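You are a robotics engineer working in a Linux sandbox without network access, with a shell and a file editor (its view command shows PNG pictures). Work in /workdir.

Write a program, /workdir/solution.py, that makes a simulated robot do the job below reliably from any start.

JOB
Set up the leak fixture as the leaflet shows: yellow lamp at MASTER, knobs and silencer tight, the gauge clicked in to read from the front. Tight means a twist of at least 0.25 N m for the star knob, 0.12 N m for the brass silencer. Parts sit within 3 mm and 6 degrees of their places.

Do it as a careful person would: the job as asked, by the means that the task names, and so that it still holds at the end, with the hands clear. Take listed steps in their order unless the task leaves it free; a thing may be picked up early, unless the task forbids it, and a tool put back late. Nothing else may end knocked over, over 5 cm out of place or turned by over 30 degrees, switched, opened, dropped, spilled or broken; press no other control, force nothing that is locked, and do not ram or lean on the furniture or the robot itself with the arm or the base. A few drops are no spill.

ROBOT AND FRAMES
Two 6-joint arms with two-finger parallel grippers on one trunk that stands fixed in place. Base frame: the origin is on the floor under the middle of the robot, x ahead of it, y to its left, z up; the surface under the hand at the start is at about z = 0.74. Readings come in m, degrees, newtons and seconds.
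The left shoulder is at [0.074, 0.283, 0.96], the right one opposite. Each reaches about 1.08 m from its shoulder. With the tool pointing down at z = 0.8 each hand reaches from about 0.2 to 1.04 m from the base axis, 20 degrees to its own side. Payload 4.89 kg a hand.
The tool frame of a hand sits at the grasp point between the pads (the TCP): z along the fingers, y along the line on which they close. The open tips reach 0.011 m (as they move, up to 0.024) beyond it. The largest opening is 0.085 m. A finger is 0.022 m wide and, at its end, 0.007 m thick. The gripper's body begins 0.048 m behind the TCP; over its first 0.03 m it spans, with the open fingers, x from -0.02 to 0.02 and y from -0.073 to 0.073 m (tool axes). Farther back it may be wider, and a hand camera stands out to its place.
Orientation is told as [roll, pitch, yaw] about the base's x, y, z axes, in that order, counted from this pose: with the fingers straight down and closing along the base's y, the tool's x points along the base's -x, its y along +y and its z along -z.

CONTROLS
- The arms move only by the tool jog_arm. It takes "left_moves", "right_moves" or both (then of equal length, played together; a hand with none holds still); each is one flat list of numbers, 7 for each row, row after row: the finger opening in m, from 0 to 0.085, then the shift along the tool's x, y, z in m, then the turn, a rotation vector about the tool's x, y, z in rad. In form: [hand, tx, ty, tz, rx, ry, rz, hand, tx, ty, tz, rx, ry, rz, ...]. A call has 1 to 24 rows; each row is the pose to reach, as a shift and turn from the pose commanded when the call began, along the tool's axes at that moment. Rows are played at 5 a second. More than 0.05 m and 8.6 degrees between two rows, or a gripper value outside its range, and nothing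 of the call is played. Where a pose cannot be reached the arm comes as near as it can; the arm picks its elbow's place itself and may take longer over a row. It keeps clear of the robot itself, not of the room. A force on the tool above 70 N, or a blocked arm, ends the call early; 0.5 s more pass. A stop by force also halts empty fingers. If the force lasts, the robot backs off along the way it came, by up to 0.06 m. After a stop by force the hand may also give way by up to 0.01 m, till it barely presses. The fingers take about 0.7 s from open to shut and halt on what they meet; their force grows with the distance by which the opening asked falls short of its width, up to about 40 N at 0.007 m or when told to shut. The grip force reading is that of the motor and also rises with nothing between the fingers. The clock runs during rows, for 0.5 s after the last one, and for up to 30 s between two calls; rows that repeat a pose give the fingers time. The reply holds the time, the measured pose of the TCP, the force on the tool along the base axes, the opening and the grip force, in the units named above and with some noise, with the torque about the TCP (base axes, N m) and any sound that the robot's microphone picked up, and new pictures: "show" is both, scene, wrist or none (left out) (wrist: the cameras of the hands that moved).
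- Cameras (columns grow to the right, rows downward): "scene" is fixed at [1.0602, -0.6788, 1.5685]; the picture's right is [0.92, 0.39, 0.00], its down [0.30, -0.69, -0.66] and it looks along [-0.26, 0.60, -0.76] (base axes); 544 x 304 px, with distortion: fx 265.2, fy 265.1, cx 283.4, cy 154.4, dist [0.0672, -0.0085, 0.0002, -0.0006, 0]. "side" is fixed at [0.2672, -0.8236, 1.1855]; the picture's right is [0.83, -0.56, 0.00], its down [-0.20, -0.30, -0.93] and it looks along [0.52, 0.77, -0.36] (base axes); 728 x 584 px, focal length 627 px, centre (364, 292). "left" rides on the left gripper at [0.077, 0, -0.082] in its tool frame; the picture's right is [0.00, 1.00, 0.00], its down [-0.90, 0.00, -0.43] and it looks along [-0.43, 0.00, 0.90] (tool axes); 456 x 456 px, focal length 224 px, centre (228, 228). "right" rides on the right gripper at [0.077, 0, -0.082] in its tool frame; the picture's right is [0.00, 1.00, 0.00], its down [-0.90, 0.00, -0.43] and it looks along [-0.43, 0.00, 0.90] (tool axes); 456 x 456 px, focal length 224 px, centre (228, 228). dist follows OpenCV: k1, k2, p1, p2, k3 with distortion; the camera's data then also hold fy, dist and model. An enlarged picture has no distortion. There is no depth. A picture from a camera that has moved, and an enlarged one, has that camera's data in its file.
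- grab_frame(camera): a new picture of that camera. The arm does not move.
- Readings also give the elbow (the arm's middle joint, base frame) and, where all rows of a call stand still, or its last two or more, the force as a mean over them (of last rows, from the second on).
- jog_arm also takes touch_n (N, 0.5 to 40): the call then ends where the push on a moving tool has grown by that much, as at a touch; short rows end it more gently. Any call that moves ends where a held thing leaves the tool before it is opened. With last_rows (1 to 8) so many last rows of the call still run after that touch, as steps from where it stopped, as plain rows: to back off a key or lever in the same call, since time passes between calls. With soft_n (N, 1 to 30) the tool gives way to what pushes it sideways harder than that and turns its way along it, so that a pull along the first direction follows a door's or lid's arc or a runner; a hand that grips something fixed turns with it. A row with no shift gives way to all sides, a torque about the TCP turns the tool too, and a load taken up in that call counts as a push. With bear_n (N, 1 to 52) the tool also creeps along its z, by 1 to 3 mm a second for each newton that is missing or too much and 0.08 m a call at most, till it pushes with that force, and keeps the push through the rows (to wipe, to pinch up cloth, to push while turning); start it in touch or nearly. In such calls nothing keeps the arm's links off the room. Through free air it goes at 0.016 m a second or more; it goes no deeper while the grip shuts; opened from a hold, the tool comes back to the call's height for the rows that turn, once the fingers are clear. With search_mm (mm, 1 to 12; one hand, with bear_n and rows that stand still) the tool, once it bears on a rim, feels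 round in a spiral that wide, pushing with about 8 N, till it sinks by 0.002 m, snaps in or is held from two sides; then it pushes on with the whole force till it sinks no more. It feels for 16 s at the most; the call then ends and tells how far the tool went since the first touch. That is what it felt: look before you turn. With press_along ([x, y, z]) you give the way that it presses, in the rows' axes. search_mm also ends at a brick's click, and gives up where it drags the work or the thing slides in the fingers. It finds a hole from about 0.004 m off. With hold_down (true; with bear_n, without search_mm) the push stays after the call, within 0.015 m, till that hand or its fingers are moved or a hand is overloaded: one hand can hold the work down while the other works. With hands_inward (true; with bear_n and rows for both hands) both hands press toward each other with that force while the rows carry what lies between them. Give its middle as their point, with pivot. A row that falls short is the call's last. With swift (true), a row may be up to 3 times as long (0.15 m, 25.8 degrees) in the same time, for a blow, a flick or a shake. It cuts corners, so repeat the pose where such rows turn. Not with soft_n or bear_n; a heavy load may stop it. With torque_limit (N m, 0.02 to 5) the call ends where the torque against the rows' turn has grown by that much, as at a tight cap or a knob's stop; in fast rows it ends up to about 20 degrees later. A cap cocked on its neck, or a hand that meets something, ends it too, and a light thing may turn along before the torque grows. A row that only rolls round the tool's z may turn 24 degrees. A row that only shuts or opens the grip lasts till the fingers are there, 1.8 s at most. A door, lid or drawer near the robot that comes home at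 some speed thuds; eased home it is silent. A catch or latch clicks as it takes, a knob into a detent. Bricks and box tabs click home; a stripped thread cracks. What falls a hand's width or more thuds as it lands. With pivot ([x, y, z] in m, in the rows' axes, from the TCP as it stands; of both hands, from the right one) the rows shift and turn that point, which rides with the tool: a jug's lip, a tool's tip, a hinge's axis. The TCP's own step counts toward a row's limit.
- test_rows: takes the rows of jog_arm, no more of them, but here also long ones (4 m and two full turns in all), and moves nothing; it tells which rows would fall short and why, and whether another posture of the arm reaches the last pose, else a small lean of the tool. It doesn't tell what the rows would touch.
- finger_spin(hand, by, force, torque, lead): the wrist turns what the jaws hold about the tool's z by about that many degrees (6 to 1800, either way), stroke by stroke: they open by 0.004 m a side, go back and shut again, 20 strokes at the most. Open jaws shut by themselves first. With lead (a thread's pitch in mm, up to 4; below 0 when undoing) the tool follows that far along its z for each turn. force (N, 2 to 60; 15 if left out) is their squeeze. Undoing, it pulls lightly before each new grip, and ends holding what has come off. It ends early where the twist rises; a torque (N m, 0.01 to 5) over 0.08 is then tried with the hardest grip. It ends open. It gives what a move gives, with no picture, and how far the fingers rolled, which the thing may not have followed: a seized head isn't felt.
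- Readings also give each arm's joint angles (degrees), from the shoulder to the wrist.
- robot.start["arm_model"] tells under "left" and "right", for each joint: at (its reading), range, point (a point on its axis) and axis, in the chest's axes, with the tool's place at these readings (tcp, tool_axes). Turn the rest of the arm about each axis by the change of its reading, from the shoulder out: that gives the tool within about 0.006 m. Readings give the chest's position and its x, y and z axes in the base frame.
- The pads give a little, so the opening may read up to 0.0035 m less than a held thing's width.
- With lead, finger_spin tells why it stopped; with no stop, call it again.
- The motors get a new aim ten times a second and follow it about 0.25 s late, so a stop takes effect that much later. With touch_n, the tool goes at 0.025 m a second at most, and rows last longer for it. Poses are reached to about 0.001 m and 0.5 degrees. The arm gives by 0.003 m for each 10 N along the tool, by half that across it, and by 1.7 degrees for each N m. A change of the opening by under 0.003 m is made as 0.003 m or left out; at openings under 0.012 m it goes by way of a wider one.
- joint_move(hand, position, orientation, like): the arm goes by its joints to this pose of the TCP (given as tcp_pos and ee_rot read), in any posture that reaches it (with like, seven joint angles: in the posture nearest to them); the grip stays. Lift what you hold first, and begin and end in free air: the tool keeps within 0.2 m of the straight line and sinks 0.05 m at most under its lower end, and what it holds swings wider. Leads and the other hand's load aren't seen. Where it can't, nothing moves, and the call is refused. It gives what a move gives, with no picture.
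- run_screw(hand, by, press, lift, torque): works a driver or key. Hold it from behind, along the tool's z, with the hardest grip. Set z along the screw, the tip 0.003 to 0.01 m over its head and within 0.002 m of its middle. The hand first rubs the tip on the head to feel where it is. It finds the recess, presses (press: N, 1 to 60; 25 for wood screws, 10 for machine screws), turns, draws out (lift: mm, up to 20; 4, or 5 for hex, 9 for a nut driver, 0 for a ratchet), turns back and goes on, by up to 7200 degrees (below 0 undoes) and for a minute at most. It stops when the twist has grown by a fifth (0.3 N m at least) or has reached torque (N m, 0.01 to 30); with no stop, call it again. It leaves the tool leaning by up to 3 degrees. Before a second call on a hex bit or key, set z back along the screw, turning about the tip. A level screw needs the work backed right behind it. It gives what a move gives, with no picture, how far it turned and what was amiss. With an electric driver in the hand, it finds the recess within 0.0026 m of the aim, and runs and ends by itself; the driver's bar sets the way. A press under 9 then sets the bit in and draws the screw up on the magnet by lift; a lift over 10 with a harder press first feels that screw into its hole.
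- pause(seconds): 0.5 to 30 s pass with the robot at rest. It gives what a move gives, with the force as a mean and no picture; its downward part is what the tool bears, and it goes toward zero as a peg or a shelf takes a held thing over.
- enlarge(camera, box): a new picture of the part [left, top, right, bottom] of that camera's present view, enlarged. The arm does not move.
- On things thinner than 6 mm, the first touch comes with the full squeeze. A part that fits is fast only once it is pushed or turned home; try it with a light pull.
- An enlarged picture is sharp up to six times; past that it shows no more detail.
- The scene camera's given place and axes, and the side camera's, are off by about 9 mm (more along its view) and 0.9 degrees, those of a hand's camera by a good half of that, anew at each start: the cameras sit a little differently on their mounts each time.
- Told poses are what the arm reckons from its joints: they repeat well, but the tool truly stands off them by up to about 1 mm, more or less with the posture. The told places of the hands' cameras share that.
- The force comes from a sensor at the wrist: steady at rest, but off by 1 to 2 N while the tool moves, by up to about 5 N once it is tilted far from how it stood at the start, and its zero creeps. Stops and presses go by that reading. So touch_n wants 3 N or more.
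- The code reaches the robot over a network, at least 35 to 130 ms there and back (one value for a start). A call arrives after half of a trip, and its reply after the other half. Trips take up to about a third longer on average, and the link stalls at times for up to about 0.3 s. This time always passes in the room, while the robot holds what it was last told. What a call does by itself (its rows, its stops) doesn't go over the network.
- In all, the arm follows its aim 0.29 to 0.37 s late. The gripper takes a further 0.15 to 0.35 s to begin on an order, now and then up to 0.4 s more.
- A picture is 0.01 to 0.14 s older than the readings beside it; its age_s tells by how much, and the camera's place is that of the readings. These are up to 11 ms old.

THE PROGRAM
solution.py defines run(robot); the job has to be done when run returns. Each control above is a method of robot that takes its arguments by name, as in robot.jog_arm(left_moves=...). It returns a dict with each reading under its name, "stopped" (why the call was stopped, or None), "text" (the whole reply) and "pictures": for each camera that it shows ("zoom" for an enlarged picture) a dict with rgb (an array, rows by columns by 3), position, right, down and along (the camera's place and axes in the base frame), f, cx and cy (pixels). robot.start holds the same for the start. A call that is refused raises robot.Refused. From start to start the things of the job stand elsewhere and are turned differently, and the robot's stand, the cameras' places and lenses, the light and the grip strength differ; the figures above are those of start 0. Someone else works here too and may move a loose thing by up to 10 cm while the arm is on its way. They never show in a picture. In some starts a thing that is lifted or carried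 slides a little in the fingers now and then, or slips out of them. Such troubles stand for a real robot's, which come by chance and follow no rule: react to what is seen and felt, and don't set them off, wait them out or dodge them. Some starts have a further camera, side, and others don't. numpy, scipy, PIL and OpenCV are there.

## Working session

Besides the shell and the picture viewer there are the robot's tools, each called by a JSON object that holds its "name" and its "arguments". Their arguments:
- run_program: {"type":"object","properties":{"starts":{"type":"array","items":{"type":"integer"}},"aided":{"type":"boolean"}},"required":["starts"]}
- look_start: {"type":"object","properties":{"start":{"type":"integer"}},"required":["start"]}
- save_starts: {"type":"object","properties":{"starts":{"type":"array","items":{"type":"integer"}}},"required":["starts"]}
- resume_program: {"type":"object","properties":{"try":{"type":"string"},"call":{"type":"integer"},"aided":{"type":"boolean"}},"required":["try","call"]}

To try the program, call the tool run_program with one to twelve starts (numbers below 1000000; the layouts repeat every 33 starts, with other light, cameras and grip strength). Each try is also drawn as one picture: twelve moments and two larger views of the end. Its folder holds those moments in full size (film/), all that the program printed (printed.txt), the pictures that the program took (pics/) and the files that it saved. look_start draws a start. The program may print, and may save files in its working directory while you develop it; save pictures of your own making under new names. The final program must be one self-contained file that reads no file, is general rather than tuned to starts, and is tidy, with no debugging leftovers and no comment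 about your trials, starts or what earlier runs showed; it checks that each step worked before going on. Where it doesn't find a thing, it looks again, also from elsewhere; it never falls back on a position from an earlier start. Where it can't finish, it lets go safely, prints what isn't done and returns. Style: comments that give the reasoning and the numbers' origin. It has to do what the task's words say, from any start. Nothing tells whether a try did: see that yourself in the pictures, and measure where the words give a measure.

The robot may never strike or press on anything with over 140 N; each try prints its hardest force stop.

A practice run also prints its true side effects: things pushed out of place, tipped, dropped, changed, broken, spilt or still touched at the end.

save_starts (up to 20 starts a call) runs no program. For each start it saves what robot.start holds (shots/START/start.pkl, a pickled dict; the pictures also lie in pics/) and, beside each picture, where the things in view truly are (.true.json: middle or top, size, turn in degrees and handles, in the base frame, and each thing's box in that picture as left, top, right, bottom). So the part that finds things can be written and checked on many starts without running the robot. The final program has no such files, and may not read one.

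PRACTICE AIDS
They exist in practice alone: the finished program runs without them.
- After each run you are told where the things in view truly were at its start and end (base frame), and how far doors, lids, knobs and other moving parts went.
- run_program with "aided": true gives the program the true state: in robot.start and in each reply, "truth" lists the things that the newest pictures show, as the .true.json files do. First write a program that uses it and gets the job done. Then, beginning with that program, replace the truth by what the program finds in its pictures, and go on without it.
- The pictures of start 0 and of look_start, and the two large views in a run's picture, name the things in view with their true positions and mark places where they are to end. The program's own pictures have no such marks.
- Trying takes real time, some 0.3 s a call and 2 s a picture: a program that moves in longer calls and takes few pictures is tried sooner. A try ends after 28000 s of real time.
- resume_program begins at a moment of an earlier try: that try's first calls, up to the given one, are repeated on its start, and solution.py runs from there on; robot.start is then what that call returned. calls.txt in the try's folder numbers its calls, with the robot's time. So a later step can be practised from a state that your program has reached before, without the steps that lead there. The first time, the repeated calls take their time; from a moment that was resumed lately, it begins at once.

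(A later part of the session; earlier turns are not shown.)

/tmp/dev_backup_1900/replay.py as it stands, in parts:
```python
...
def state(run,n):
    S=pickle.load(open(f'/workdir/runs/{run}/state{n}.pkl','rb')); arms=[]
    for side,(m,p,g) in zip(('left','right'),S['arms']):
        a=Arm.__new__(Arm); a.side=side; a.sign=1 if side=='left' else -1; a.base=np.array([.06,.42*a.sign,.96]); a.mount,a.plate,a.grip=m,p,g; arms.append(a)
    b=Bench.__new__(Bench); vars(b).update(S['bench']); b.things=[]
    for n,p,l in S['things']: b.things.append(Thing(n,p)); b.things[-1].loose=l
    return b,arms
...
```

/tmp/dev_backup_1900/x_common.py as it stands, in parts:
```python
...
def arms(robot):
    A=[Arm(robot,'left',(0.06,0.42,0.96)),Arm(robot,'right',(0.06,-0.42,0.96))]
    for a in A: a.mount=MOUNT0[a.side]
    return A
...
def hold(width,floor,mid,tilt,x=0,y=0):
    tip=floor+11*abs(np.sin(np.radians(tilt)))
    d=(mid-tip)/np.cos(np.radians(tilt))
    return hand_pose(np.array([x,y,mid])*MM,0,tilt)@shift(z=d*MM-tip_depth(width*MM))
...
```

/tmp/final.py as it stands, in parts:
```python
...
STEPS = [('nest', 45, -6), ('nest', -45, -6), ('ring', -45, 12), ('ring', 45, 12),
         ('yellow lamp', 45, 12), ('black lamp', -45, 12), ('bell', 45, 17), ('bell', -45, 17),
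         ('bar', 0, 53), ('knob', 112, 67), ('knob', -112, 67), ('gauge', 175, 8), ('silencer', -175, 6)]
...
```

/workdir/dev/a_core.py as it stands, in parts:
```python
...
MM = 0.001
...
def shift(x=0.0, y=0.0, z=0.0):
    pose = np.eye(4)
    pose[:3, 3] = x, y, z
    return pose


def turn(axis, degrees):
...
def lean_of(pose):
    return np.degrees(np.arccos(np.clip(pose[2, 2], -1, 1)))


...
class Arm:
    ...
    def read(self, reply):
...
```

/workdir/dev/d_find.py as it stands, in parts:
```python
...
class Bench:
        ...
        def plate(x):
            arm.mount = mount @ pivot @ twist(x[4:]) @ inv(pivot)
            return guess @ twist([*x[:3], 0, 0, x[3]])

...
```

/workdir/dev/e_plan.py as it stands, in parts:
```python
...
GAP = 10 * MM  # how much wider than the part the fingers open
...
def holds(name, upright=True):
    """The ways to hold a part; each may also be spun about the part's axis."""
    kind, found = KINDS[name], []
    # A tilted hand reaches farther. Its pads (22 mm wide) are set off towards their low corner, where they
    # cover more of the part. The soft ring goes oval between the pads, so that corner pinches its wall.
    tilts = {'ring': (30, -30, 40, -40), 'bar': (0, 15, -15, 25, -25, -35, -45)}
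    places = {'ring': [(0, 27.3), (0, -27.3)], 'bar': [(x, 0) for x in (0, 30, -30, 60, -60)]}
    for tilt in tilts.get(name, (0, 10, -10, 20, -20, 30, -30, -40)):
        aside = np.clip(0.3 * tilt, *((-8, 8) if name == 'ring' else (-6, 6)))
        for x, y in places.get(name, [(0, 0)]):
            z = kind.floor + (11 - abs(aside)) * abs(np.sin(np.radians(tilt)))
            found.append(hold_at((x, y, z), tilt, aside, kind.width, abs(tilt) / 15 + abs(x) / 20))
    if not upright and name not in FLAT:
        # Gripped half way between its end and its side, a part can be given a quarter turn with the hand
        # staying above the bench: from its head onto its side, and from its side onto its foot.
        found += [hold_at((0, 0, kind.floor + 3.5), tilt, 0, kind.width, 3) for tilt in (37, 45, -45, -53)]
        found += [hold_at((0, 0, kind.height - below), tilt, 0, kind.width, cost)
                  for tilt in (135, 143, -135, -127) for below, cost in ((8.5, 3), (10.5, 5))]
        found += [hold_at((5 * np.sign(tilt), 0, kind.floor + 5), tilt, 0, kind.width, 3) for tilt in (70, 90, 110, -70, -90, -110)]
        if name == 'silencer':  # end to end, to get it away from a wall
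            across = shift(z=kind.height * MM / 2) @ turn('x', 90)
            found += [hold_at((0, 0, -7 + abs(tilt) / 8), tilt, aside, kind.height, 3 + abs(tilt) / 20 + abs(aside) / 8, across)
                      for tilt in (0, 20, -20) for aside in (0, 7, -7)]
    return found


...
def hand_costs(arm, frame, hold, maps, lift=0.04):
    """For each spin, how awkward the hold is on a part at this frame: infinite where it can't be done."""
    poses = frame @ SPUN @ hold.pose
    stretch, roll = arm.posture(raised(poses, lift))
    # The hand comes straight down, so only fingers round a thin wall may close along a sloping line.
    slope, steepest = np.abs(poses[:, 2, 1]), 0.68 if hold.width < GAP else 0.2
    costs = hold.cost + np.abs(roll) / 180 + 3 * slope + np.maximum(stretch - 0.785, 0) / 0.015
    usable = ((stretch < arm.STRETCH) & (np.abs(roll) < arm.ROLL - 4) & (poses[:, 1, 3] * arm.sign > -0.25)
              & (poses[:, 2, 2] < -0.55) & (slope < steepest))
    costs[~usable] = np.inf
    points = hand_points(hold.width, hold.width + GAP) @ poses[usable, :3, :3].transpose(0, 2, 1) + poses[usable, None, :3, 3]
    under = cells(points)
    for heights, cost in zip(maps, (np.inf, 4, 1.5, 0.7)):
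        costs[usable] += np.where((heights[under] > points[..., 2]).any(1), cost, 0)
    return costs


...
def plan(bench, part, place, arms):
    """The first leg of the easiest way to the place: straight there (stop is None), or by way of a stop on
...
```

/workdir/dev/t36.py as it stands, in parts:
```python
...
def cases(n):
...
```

View /tmp/a.png

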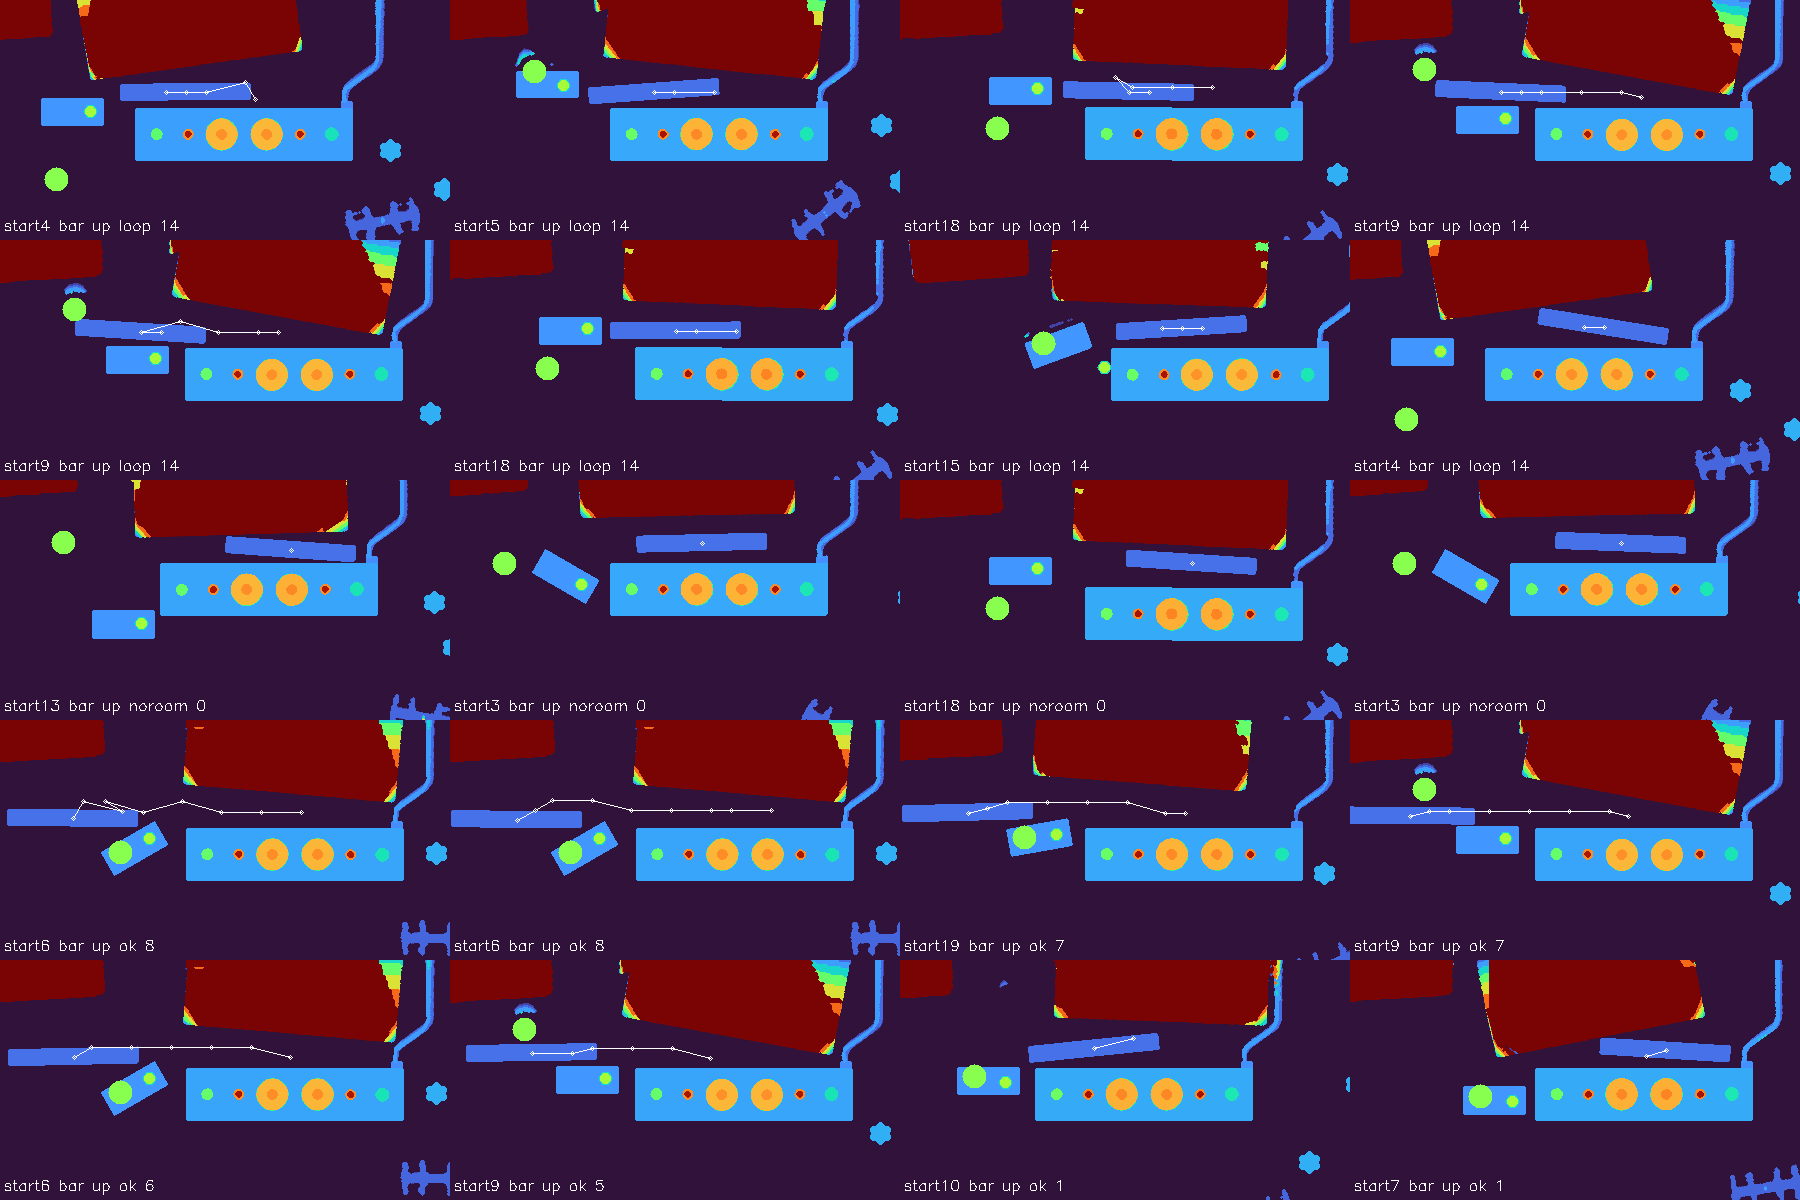

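```bash
cd /workdir/dev; grep -h "above its\|bar" /workdir/runs/025_start18/printed.txt | head -8 | cut -c1-150; awk '/===== bar/{f=1} /===== knob/{f=0} f' /workdir/runs/025_start1[789]/printed.txt | grep "F=" | cut -c1-120; cat > t37.py <<'E'
import sys; sys.argv=['',0,'0','bar']
from t36 import *
import off
def job(c):
    run,k,pose,how=c
    name,y,z=STEPS[k]; b,arms=state(run,k); place=shift(0,y*MM,z*MM)@turn('z',90)
    part=[t for t in b.things if t.name==name][0]; res=[]
    for roll in (0,10,15):
        s=np.sign(pose[0,1])
        part.pose=pose@shift(z=(7+.45*roll)*MM)@turn('x',s*roll)@shift(z=-7*MM)
        leg=plan(b,part,place,arms); res.append((round(leg.cost,1),round(leg.grip[0,3]*1000),round(180-lean_of(leg.grip)),leg.stop is not None) if leg.cost<99 else None)
    return run[4:],round(arms[0].plate[0,3],2),round(pose[0,3],3),round(part.pose[0,2],2),res
src=open('e_plan.py').read().replace("0.68 if hold.width < GAP else 0.2","0.68 if hold.width < GAP else 0.27").replace("(0, 30, -30, 60, -60)","(0, 30, -30, 60, -60)").replace("-35, -45)","35, -35, 45, -45)")
exec(src,vars(off)); plan=off.plan
with mp.Pool(2) as p: out=p.map(job,cases(40))
for o in sorted(out,key=lambda o:o[1:3]): print(*o)
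E
python3 t37.py | sed 's/np.float64//g'
```

```text
[64.2] found bar [ 0.62  -0.116  0.74 ] 1.02 
[107.8] above its depth -0.45 
[107.8] above its depth -0.45 
[145.8] above its depth -0.73 
[145.8] above its depth -0.73 
[182.6] above its depth 0.09 
[182.6] above its depth 0.09 
[230.9] above its depth -1.78 
   [583.3] right p=[890.9 -53.1 842.8] w=28.2 gf=28.6 F=[-0.6  0.9 -1.3] M=[-0.08 -0.01  0.06] stop=stopped in row 15 (r
   [444.4] right p=[890.4 -51.6 848.2] w=28.0 gf=37.2 F=[-0.6  0.  -2.5] M=[0.03 0.02 0.06] stop=stopped in row 12 (righ
   [444.9] right p=[889.9 -51.4 842.4] w=28.0 gf=42.9 F=[-0.6  0.3 -2.2] M=[-0.07 -0.1  -0.02] stop=stopped in row 15 (r
start4 0.89 0.962 -0.26 [None, None, None]
start9 0.89 0.964 -0.26 [None, None, None]
start9 0.89 0.966 -0.26 [None, None, None]
start6 0.89 0.966 -0.26 [None, None, None]
start9 0.89 0.968 -0.26 [None, None, None]
start7 0.89 0.968 -0.26 [None, None, None]
start7 0.89 0.968 -0.26 [None, None, None]
start7 0.89 0.969 -0.26 [None, None, None]
start17 0.89 0.971 -0.26 [None, None, None]
start15 0.89 0.972 -0.26 [None, None, None]
start15 0.89 0.974 -0.26 [None, ((18.0), -62, 15, False), ((23.3), -64, 25, False)]
start19 0.89 0.975 -0.26 [None, None, None]
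start6 0.89 0.976 -0.26 [None, None, None]
start5 0.89 0.977 -0.26 [None, None, None]
start9 0.89 0.977 -0.26 [None, None, None]
start6 0.89 0.977 -0.26 [None, None, None]
start17 0.89 0.977 -0.26 [None, None, None]
start18 0.89 0.978 -0.26 [None, None, None]
start4 0.89 0.979 -0.26 [None, None, ((19.3), -64, 25, False)]
start6 0.89 0.98 -0.26 [None, None, None]
start18 0.89 0.98 -0.26 [None, None, ((25.7), 69, 35, False)]
start6 0.89 0.981 -0.26 [None, None, None]
start18 0.89 0.982 -0.26 [None, None, None]
start6 0.89 0.983 -0.26 [None, None, None]
start15 0.89 0.983 -0.26 [((26.5), -72, 45, False), ((25.7), -72, 45, False), None]
start15 0.89 0.984 -0.26 [None, ((26.9), 72, 45, False), ((25.3), 69, 35, False)]
start18 0.89 0.985 -0.26 [None, None, None]
start6 0.89 0.985 -0.26 [None, None, None]
start4 0.89 0.986 -0.26 [None, None, None]
start18 0.89 0.987 -0.26 [None, None, None]
start15 0.89 0.991 -0.26 [None, ((24.7), -69, 35, False), ((24.6), -69, 35, False)]
start18 0.89 0.994 -0.26 [None, None, None]
start18 0.89 0.995 -0.26 [None, None, None]
start17 0.89 0.999 -0.26 [None, None, None]
start10 0.89 1.004 -0.26 [None, None, ((19.2), 64, 25, False)]
start10 0.89 1.01 -0.26 [None, None, None]
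start13 0.94 1.021 -0.26 [None, None, None]
start3 0.94 1.024 -0.26 [None, None, None]
start3 0.94 1.034 -0.26 [None, None, None]
start3 0.94 1.034 -0.26 [None, None, None]
```

```bash
cd /workdir/dev; time python3 t36.py 80 1 other
```

```text
Counter({('ok', 0): 51, ('ok', 1): 12, ('ok', 5): 4, ('ok', 2): 3, ('ok', 4): 3, ('noroom', 0): 2, ('ok', 3): 2, ('loop', 14): 1, ('noroom', 1): 1, ('noroom', 3): 1})
real	0m25.153s
user	0m46.202s
sys	0m1.057s
```

View /tmp/a.png

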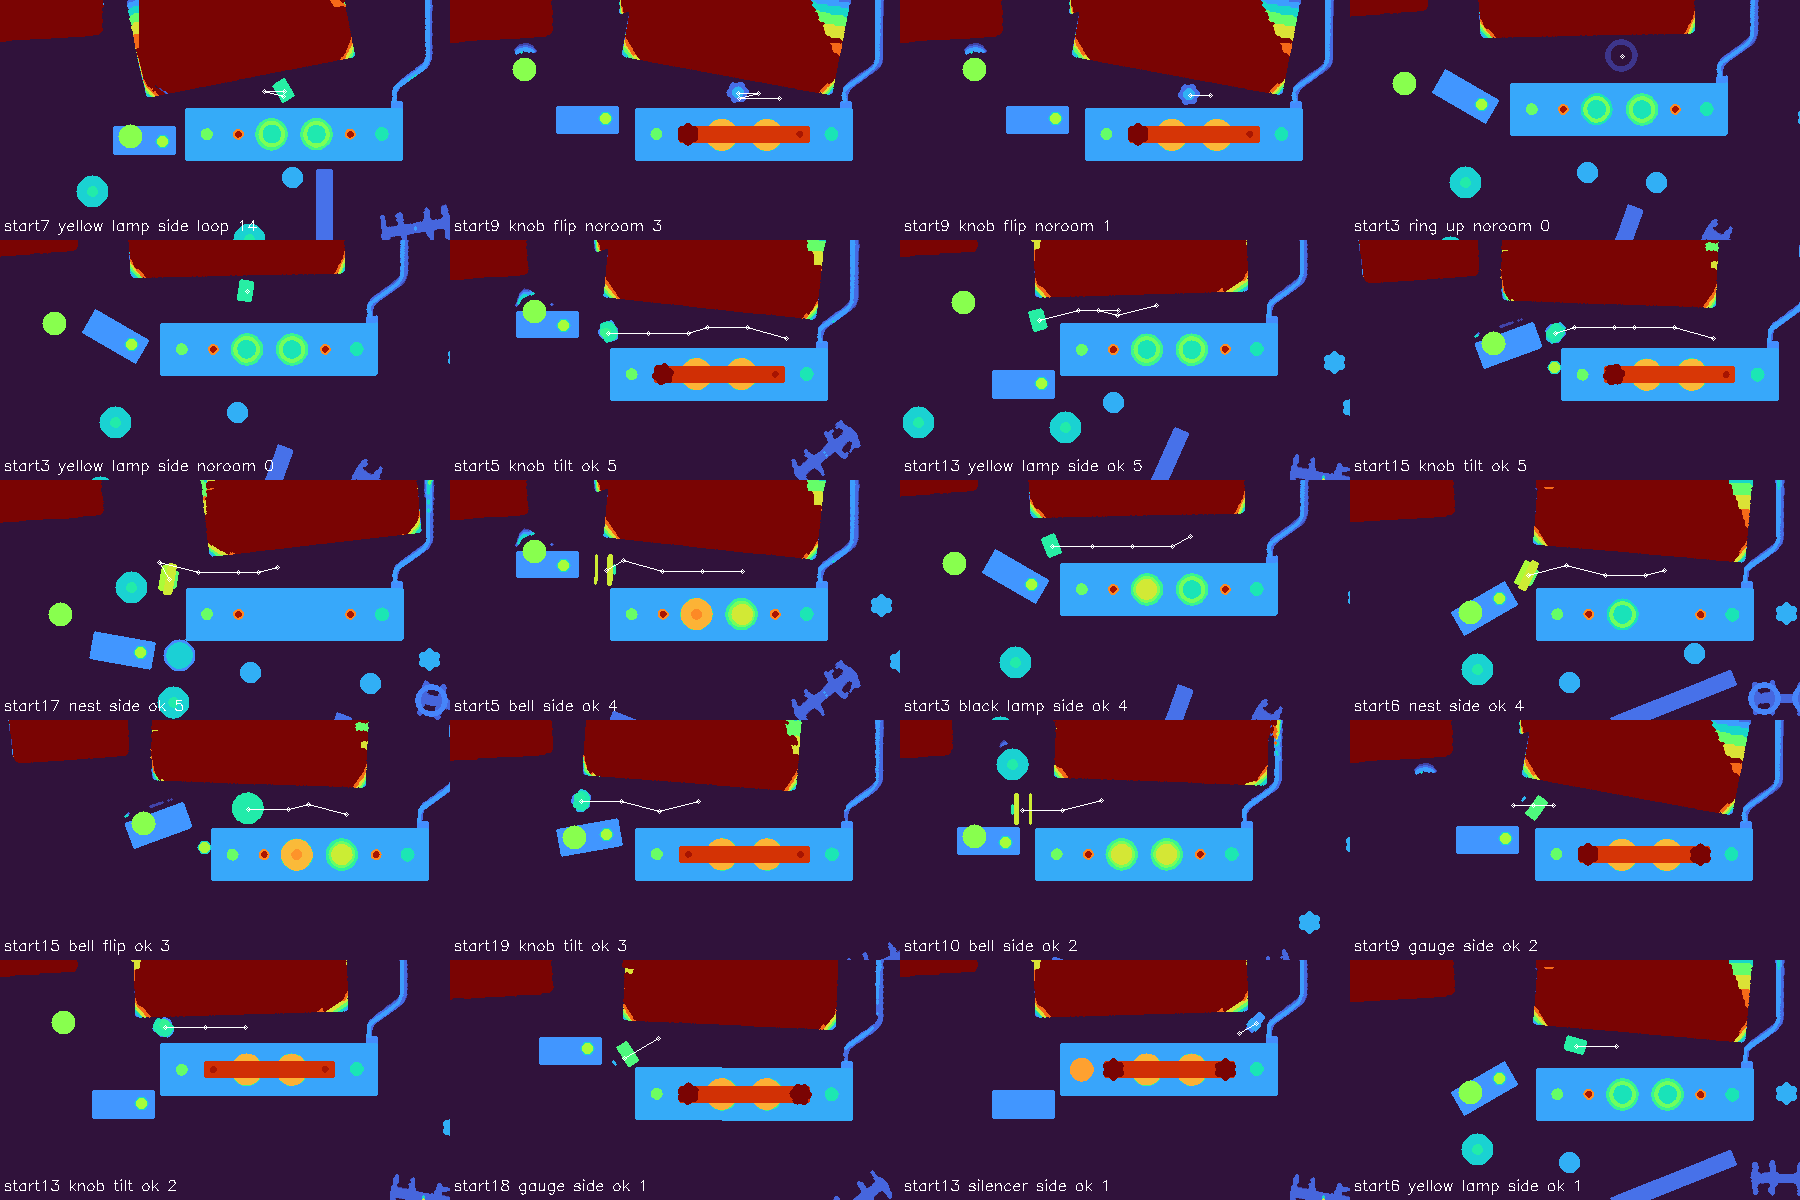

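```bash
cd /workdir; ls; ls dev; ls runs | tail -20; cat dev/mk; cat dev/mkfinal; wc -l dev/[a-f]_*.py dev/z_dev.py
```

```text
__pycache__
dev
pics
runs
shots
solution.py
start0
a_core.py
b_see.py
ba.py
ba0.json
ba1.json
ba2.py
ba3.py
ba4.py
c_shapes.py
d_find.py
drop.py
drop2.py
e1.py
e2.py
e3.py
e_plan.py
ed.py
f_job.py
fast.py
lib0.py
m.py
mk
mkfinal
mont.py
mount0.pkl
odd
odd2
off.py
ortho.py
probe.py
r.py
replay.py
t1.py
t10.py
t11.py
t12.py
t13.py
t14.py
t15.py
t16.py
t17.py
t18.py
t19.py
t2.py
t20.py
t21.py
t22.py
t23.py
t24.py
t25.py
t26.py
t27.py
t28.py
t29.py
t3.py
t30.py
t31.py
t32.py
t33.py
t34.py
t35.py
t36.py
t37.py
t4.py
t5.py
t6.py
t7.py
t8.py
t9.py
vt.py
x1.py
x2.py
x3.py
x4.py
x5.py
x6.py
x7.py
x_common.py
z_dev.py
021_start9
022_start12
022_start13
022_start14
022_start8
023_start14
024_start14
025_start16
025_start17
025_start18
025_start19
026_start18
027_start18
028_start18
029_start18
030_start16
031_start0
031_start2
031_start3
031_start4
#!/bin/bash
cd /workdir/dev; cat a_core.py b_see.py c_shapes.py d_find.py e_plan.py f_job.py z_dev.py $1 > ../solution.py; python3 -m pyflakes ../solution.py 2>/dev/null || python3 -m py_compile ../solution.py; date
#!/bin/bash
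cd /workdir/dev; cat a_core.py b_see.py c_shapes.py d_find.py e_plan.py f_job.py | grep -v '^ *note(\|^ *log(self)' > ${1:-../solution.py}; python3 -m py_compile ${1:-../solution.py}; wc -l ${1:-../solution.py}; date
  243 dev/a_core.py
  247 dev/b_see.py
   67 dev/c_shapes.py
  364 dev/d_find.py
  191 dev/e_plan.py
  531 dev/f_job.py
   63 dev/z_dev.py
 1706 total
```

```bash
cd /workdir; cat dev/a_core.py
```

```text
"""Sets up the leak fixture in the leaflet's order: nests, seal rings, lamps, bells, clamp bar, star knobs,
gauge and silencer.

Only the hands' cameras are used. A survey finds the plate and the parts by their colours; close-ups then
measure each part by fitting its known shape to the picture's edges, before it is gripped, while it is held
and once it is in place. A part that has been moved or has fallen is looked for anew.
Lengths are in metres unless marked as mm, angles in degrees, and poses in the base frame.
"""

from collections import namedtuple
from copy import copy
from functools import cache
from itertools import combinations, product

import cv2
import numpy as np
from scipy.optimize import least_squares
from scipy.spatial.transform import Rotation

MM = 0.001
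BENCH = 0.74
UP = np.array([0.0, 0.0, 1.0])


# ---------------------------------------------------------------- poses (4 x 4 matrices)

def shift(x=0.0, y=0.0, z=0.0):
    pose = np.eye(4)
    pose[:3, 3] = x, y, z
    return pose


def turn(axis, degrees):
    i, j = {'x': (1, 2), 'y': (2, 0), 'z': (0, 1)}[axis]
    pose = np.eye(4)
    pose[i, i] = pose[j, j] = np.cos(np.radians(degrees))
    pose[j, i] = np.sin(np.radians(degrees))
    pose[i, j] = -pose[j, i]
    return pose


def twist(vector):
    """Pose from a shift and a rotation vector."""
    pose = shift(*vector[:3])
    pose[:3, :3] = cv2.Rodrigues(np.array(vector[3:6], float))[0]
    return pose


def untwist(pose):
    return np.r_[pose[:3, 3], Rotation.from_matrix(pose[:3, :3]).as_rotvec()]


def apply(pose, points):
    return np.asarray(points) @ pose[:3, :3].T + pose[:3, 3]


def unit(vector):
    return vector / np.linalg.norm(vector)


def wrap(degrees, period=360):
    return (degrees + period / 2) % period - period / 2


def yaw_of(pose):
    """Heading read off the y axis, which stays level when a hand tilts."""
    return np.degrees(np.arctan2(-pose[0, 1], pose[1, 1]))


def lean_of(pose):
    return np.degrees(np.arccos(np.clip(pose[2, 2], -1, 1)))


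def raised(pose, height):
    return shift(z=height) @ pose


def hand_pose(point, yaw, tilt=0.0):
    """Fingers down, turned by yaw, then tilted about their closing line to point ahead."""
    return shift(*point) @ turn('z', yaw) @ turn('y', 180 - tilt)


inv = np.linalg.inv


class Trouble(Exception):
    """A step did not work as planned."""


# ---------------------------------------------------------------- the arms

WIDE = 0.085
CAMERA = shift(0.0766, 0, -0.0818) @ turn('y', -25.44) @ turn('z', 90)


def tip_depth(opening):
    """How far the finger tips reach beyond the TCP (measured by touching the bench)."""
    return np.interp(opening / MM, [0, 6, 20, 37, 48, 58, 70, 85],
                     [23.9, 24.2, 24.1, 22.8, 21.2, 19.2, 16.2, 11.0]) * MM


class Arm:
    # Link lengths from robot.start['arm_model']: upper arm and forearm together, the sideways
    # offset of the wrist, and the two wrist links.
    LINKS, OFFSET, WRIST, TOOL = 0.817, 0.134, 0.100, 0.242
    STRETCH = 0.811  # leaves the elbow bent by 14 degrees, where the arm still tracks well
    ROLL = 168       # the last joint ends at 175 degrees

    def __init__(self, robot, side):
        self.robot, self.side = robot, side
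        self.sign = 1 if side == 'left' else -1
        self.base = np.array([0.06, 0.42 * self.sign, 0.96])
        self.home = hand_pose((0.6, 0.45 * self.sign, 1.04), 0)
        self.plate = None  # the plate's pose as this arm reckons it
        self.heard = ''
        self.mount = np.eye(4)  # how the camera truly sits against its told place
        self.lens = robot.start['pictures'].get(side) or robot.grab_frame(camera=side)['pictures'][side]
        self.read(robot.start)
        self.grip = min(WIDE, self.width)

    def read(self, reply):
        self.reply = reply
        self.heard += reply.get('heard') or ''
        self.pose = shift(*reply[self.side + '_tcp_pos'])
        roll, pitch, yaw = reply[self.side + '_ee_rot']
        self.pose = self.pose @ turn('z', yaw) @ turn('y', pitch) @ turn('x', roll) @ turn('y', 180)
        self.width = reply[self.side + '_width']
        self.force = np.array(reply.get(self.side + '_mean force', reply[self.side + '_contact_force']))
        self.moment = np.array(reply[self.side + '_moment'])
        log(self)
        return reply['stopped']

    def posture(self, pose):
        """Distance from shoulder to wrist, and the last joint's angle, for one or many poses."""
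        along = pose[..., :3, 2]
        wrist = pose[..., :3, 3] - self.TOOL * along - self.base
        radius = np.maximum(np.hypot(wrist[..., 0], wrist[..., 1]), self.OFFSET)
        heading = np.arctan2(wrist[..., 1], wrist[..., 0]) + self.sign * np.arcsin(self.OFFSET / radius)
        across = np.stack([-np.sin(heading), np.cos(heading), 0 * heading], -1)
        ahead = np.cross(along, across)
        ahead /= np.linalg.norm(ahead, axis=-1, keepdims=True)
        wrist = wrist - self.WRIST * ahead + self.sign * self.OFFSET * across
        roll = np.arctan2(-(ahead * pose[..., :3, 1]).sum(-1), -(ahead * pose[..., :3, 0]).sum(-1))
        return np.linalg.norm(wrist, axis=-1), np.degrees(roll)

    def reaches(self, pose, margin=0.0):
        stretch, roll = self.posture(pose)
        return (stretch < self.STRETCH - margin) & (np.abs(roll) < self.ROLL)

    def within_reach(self, pose):
        """The pose, drawn towards the shoulder as far as the arm's length asks."""
        for _ in range(4):
            excess = self.posture(pose)[0] - self.STRETCH
            if excess <= 0:
                break
            inward = (self.base - pose[:3, 3]) * [1, 1, 0]
            pose = shift(*inward * excess / np.linalg.norm(inward)) @ pose
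        return pose

    def line(self, start, goal, step):
        """Poses from start to goal, turning the way round that the last joint allows."""
        swing = wrap(yaw_of(goal) - yaw_of(start))
        roll = self.posture(goal)[1] - self.posture(start)[1]
        swing += 360 * round((roll - swing) / 360)
        first, last = turn('z', -yaw_of(start)) @ start, turn('z', -yaw_of(goal)) @ goal
        first[:3, 3] = last[:3, 3] = 0
        tilt = untwist(inv(first) @ last)
        way = goal[:3, 3] - start[:3, 3]
        angle = np.hypot(swing, np.degrees(np.linalg.norm(tilt)))
        count = int(max(np.linalg.norm(way) / step, angle / 7.5)) + 1
        return [shift(*start[:3, 3] + way * t) @ turn('z', yaw_of(start) + swing * t) @ first @ twist(tilt * t)
                for t in np.arange(1, count + 1) / count]

    def play(self, poses, origin=None, **options):
        """Runs the poses as rows. Returns why the arm stopped early, or None.

        Rows count from the pose last commanded. That is the measured one while the hand is free or has just
        been stopped; of a hand that is held off its aim it has to be given as the origin."""
        origin = self.pose if origin is None else origin
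        if not options.get('swift'):  # the hand may stand a little off the first row's start
            poses = self.line(origin, poses[0], 0.048)[:-1] + poses
        for at in range(0, len(poses), 23):
            chunk = poses[at:at + 23]
            rows = [float(v) for pose in chunk for v in (self.grip, *untwist(inv(origin) @ pose))]
            try:
                stopped = self.read(self.robot.jog_arm(**{self.side + '_moves': rows}, **options))
            except self.robot.Refused as refusal:
                raise Trouble(f'a move was refused: {refusal}') from refusal
            if stopped:
                return stopped
            origin = chunk[-1]
        return None

    def move(self, *goals, step=0.035, rest=1, **options):
        poses, start = [], self.pose
        for goal in goals:
            poses += self.line(start, goal, step)
            start = goal
        return self.play([self.within_reach(pose) for pose in poses + [start] * rest], **options)

    def settle(self, goal):
        """Trims away the millimetre by which a long move may miss."""
        for _ in range(2):
            error = untwist(inv(self.pose) @ goal)
            if np.linalg.norm(error[:3]) < 0.3 * MM and np.linalg.norm(error[3:]) < 0.005:
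                break
            self.move(goal, rest=2)

        self.grip = float(np.clip(opening, 0, WIDE))
        return self.play([self.pose] * 2)

    def holds(self, width):
        """Whether the shut fingers have a thing this wide between them; the pads give by up to 3.5 mm."""
        note('holds', self.width * 1000, width * 1000, self.reply[self.side + '_grip_force'])
        return max(width - 4.5 * MM, MM) < self.width < width + 2.5 * MM

    def touch(self, goal, force=5.0, step=0.004):
        """Creeps to the goal; tells whether something was met on the way."""
        return bool(self.move(goal, step=step, touch_n=force))

    def bear(self, force, rows=4, way=(0, 0, 0), **options):
        """Presses straight down with this force while going the way, then takes back what the arm has given
        (0.3 mm a newton)."""
        free = self.force[2]
        self.play([shift(*step) @ self.pose for step in np.linspace(0, way, rows)],
                  bear_n=force, press_along=[float(v) for v in -self.pose[2, :3]], **options)
        self.play([raised(self.pose, 0.3 * MM * max(self.force[2] - free - 2, 0))] * 2)

    def picture(self):
        return View(self.robot.grab_frame(camera=self.side)['pictures'][self.side], self)

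    def close_up(self, point, radius):
        """An enlarged picture of the ball of this radius round the point."""
        lens = self.lens
        size = lens['rgb'].shape[0]
        x, y, z = apply(inv(self.pose @ CAMERA @ self.mount), point)
        half = np.clip(lens['f'] * radius * np.linalg.norm([x, y, z]) / z ** 2, size / 12, size / 2)
        u, v = np.clip([lens['cx'] + lens['f'] * x / z, lens['cy'] + lens['f'] * y / z], half, size - half)
        box = [int(u - half), int(v - half), int(u - half) + int(2 * half), int(v - half) + int(2 * half)]
        return View(self.robot.enlarge(camera=self.side, box=box)['pictures']['zoom'], self)
```

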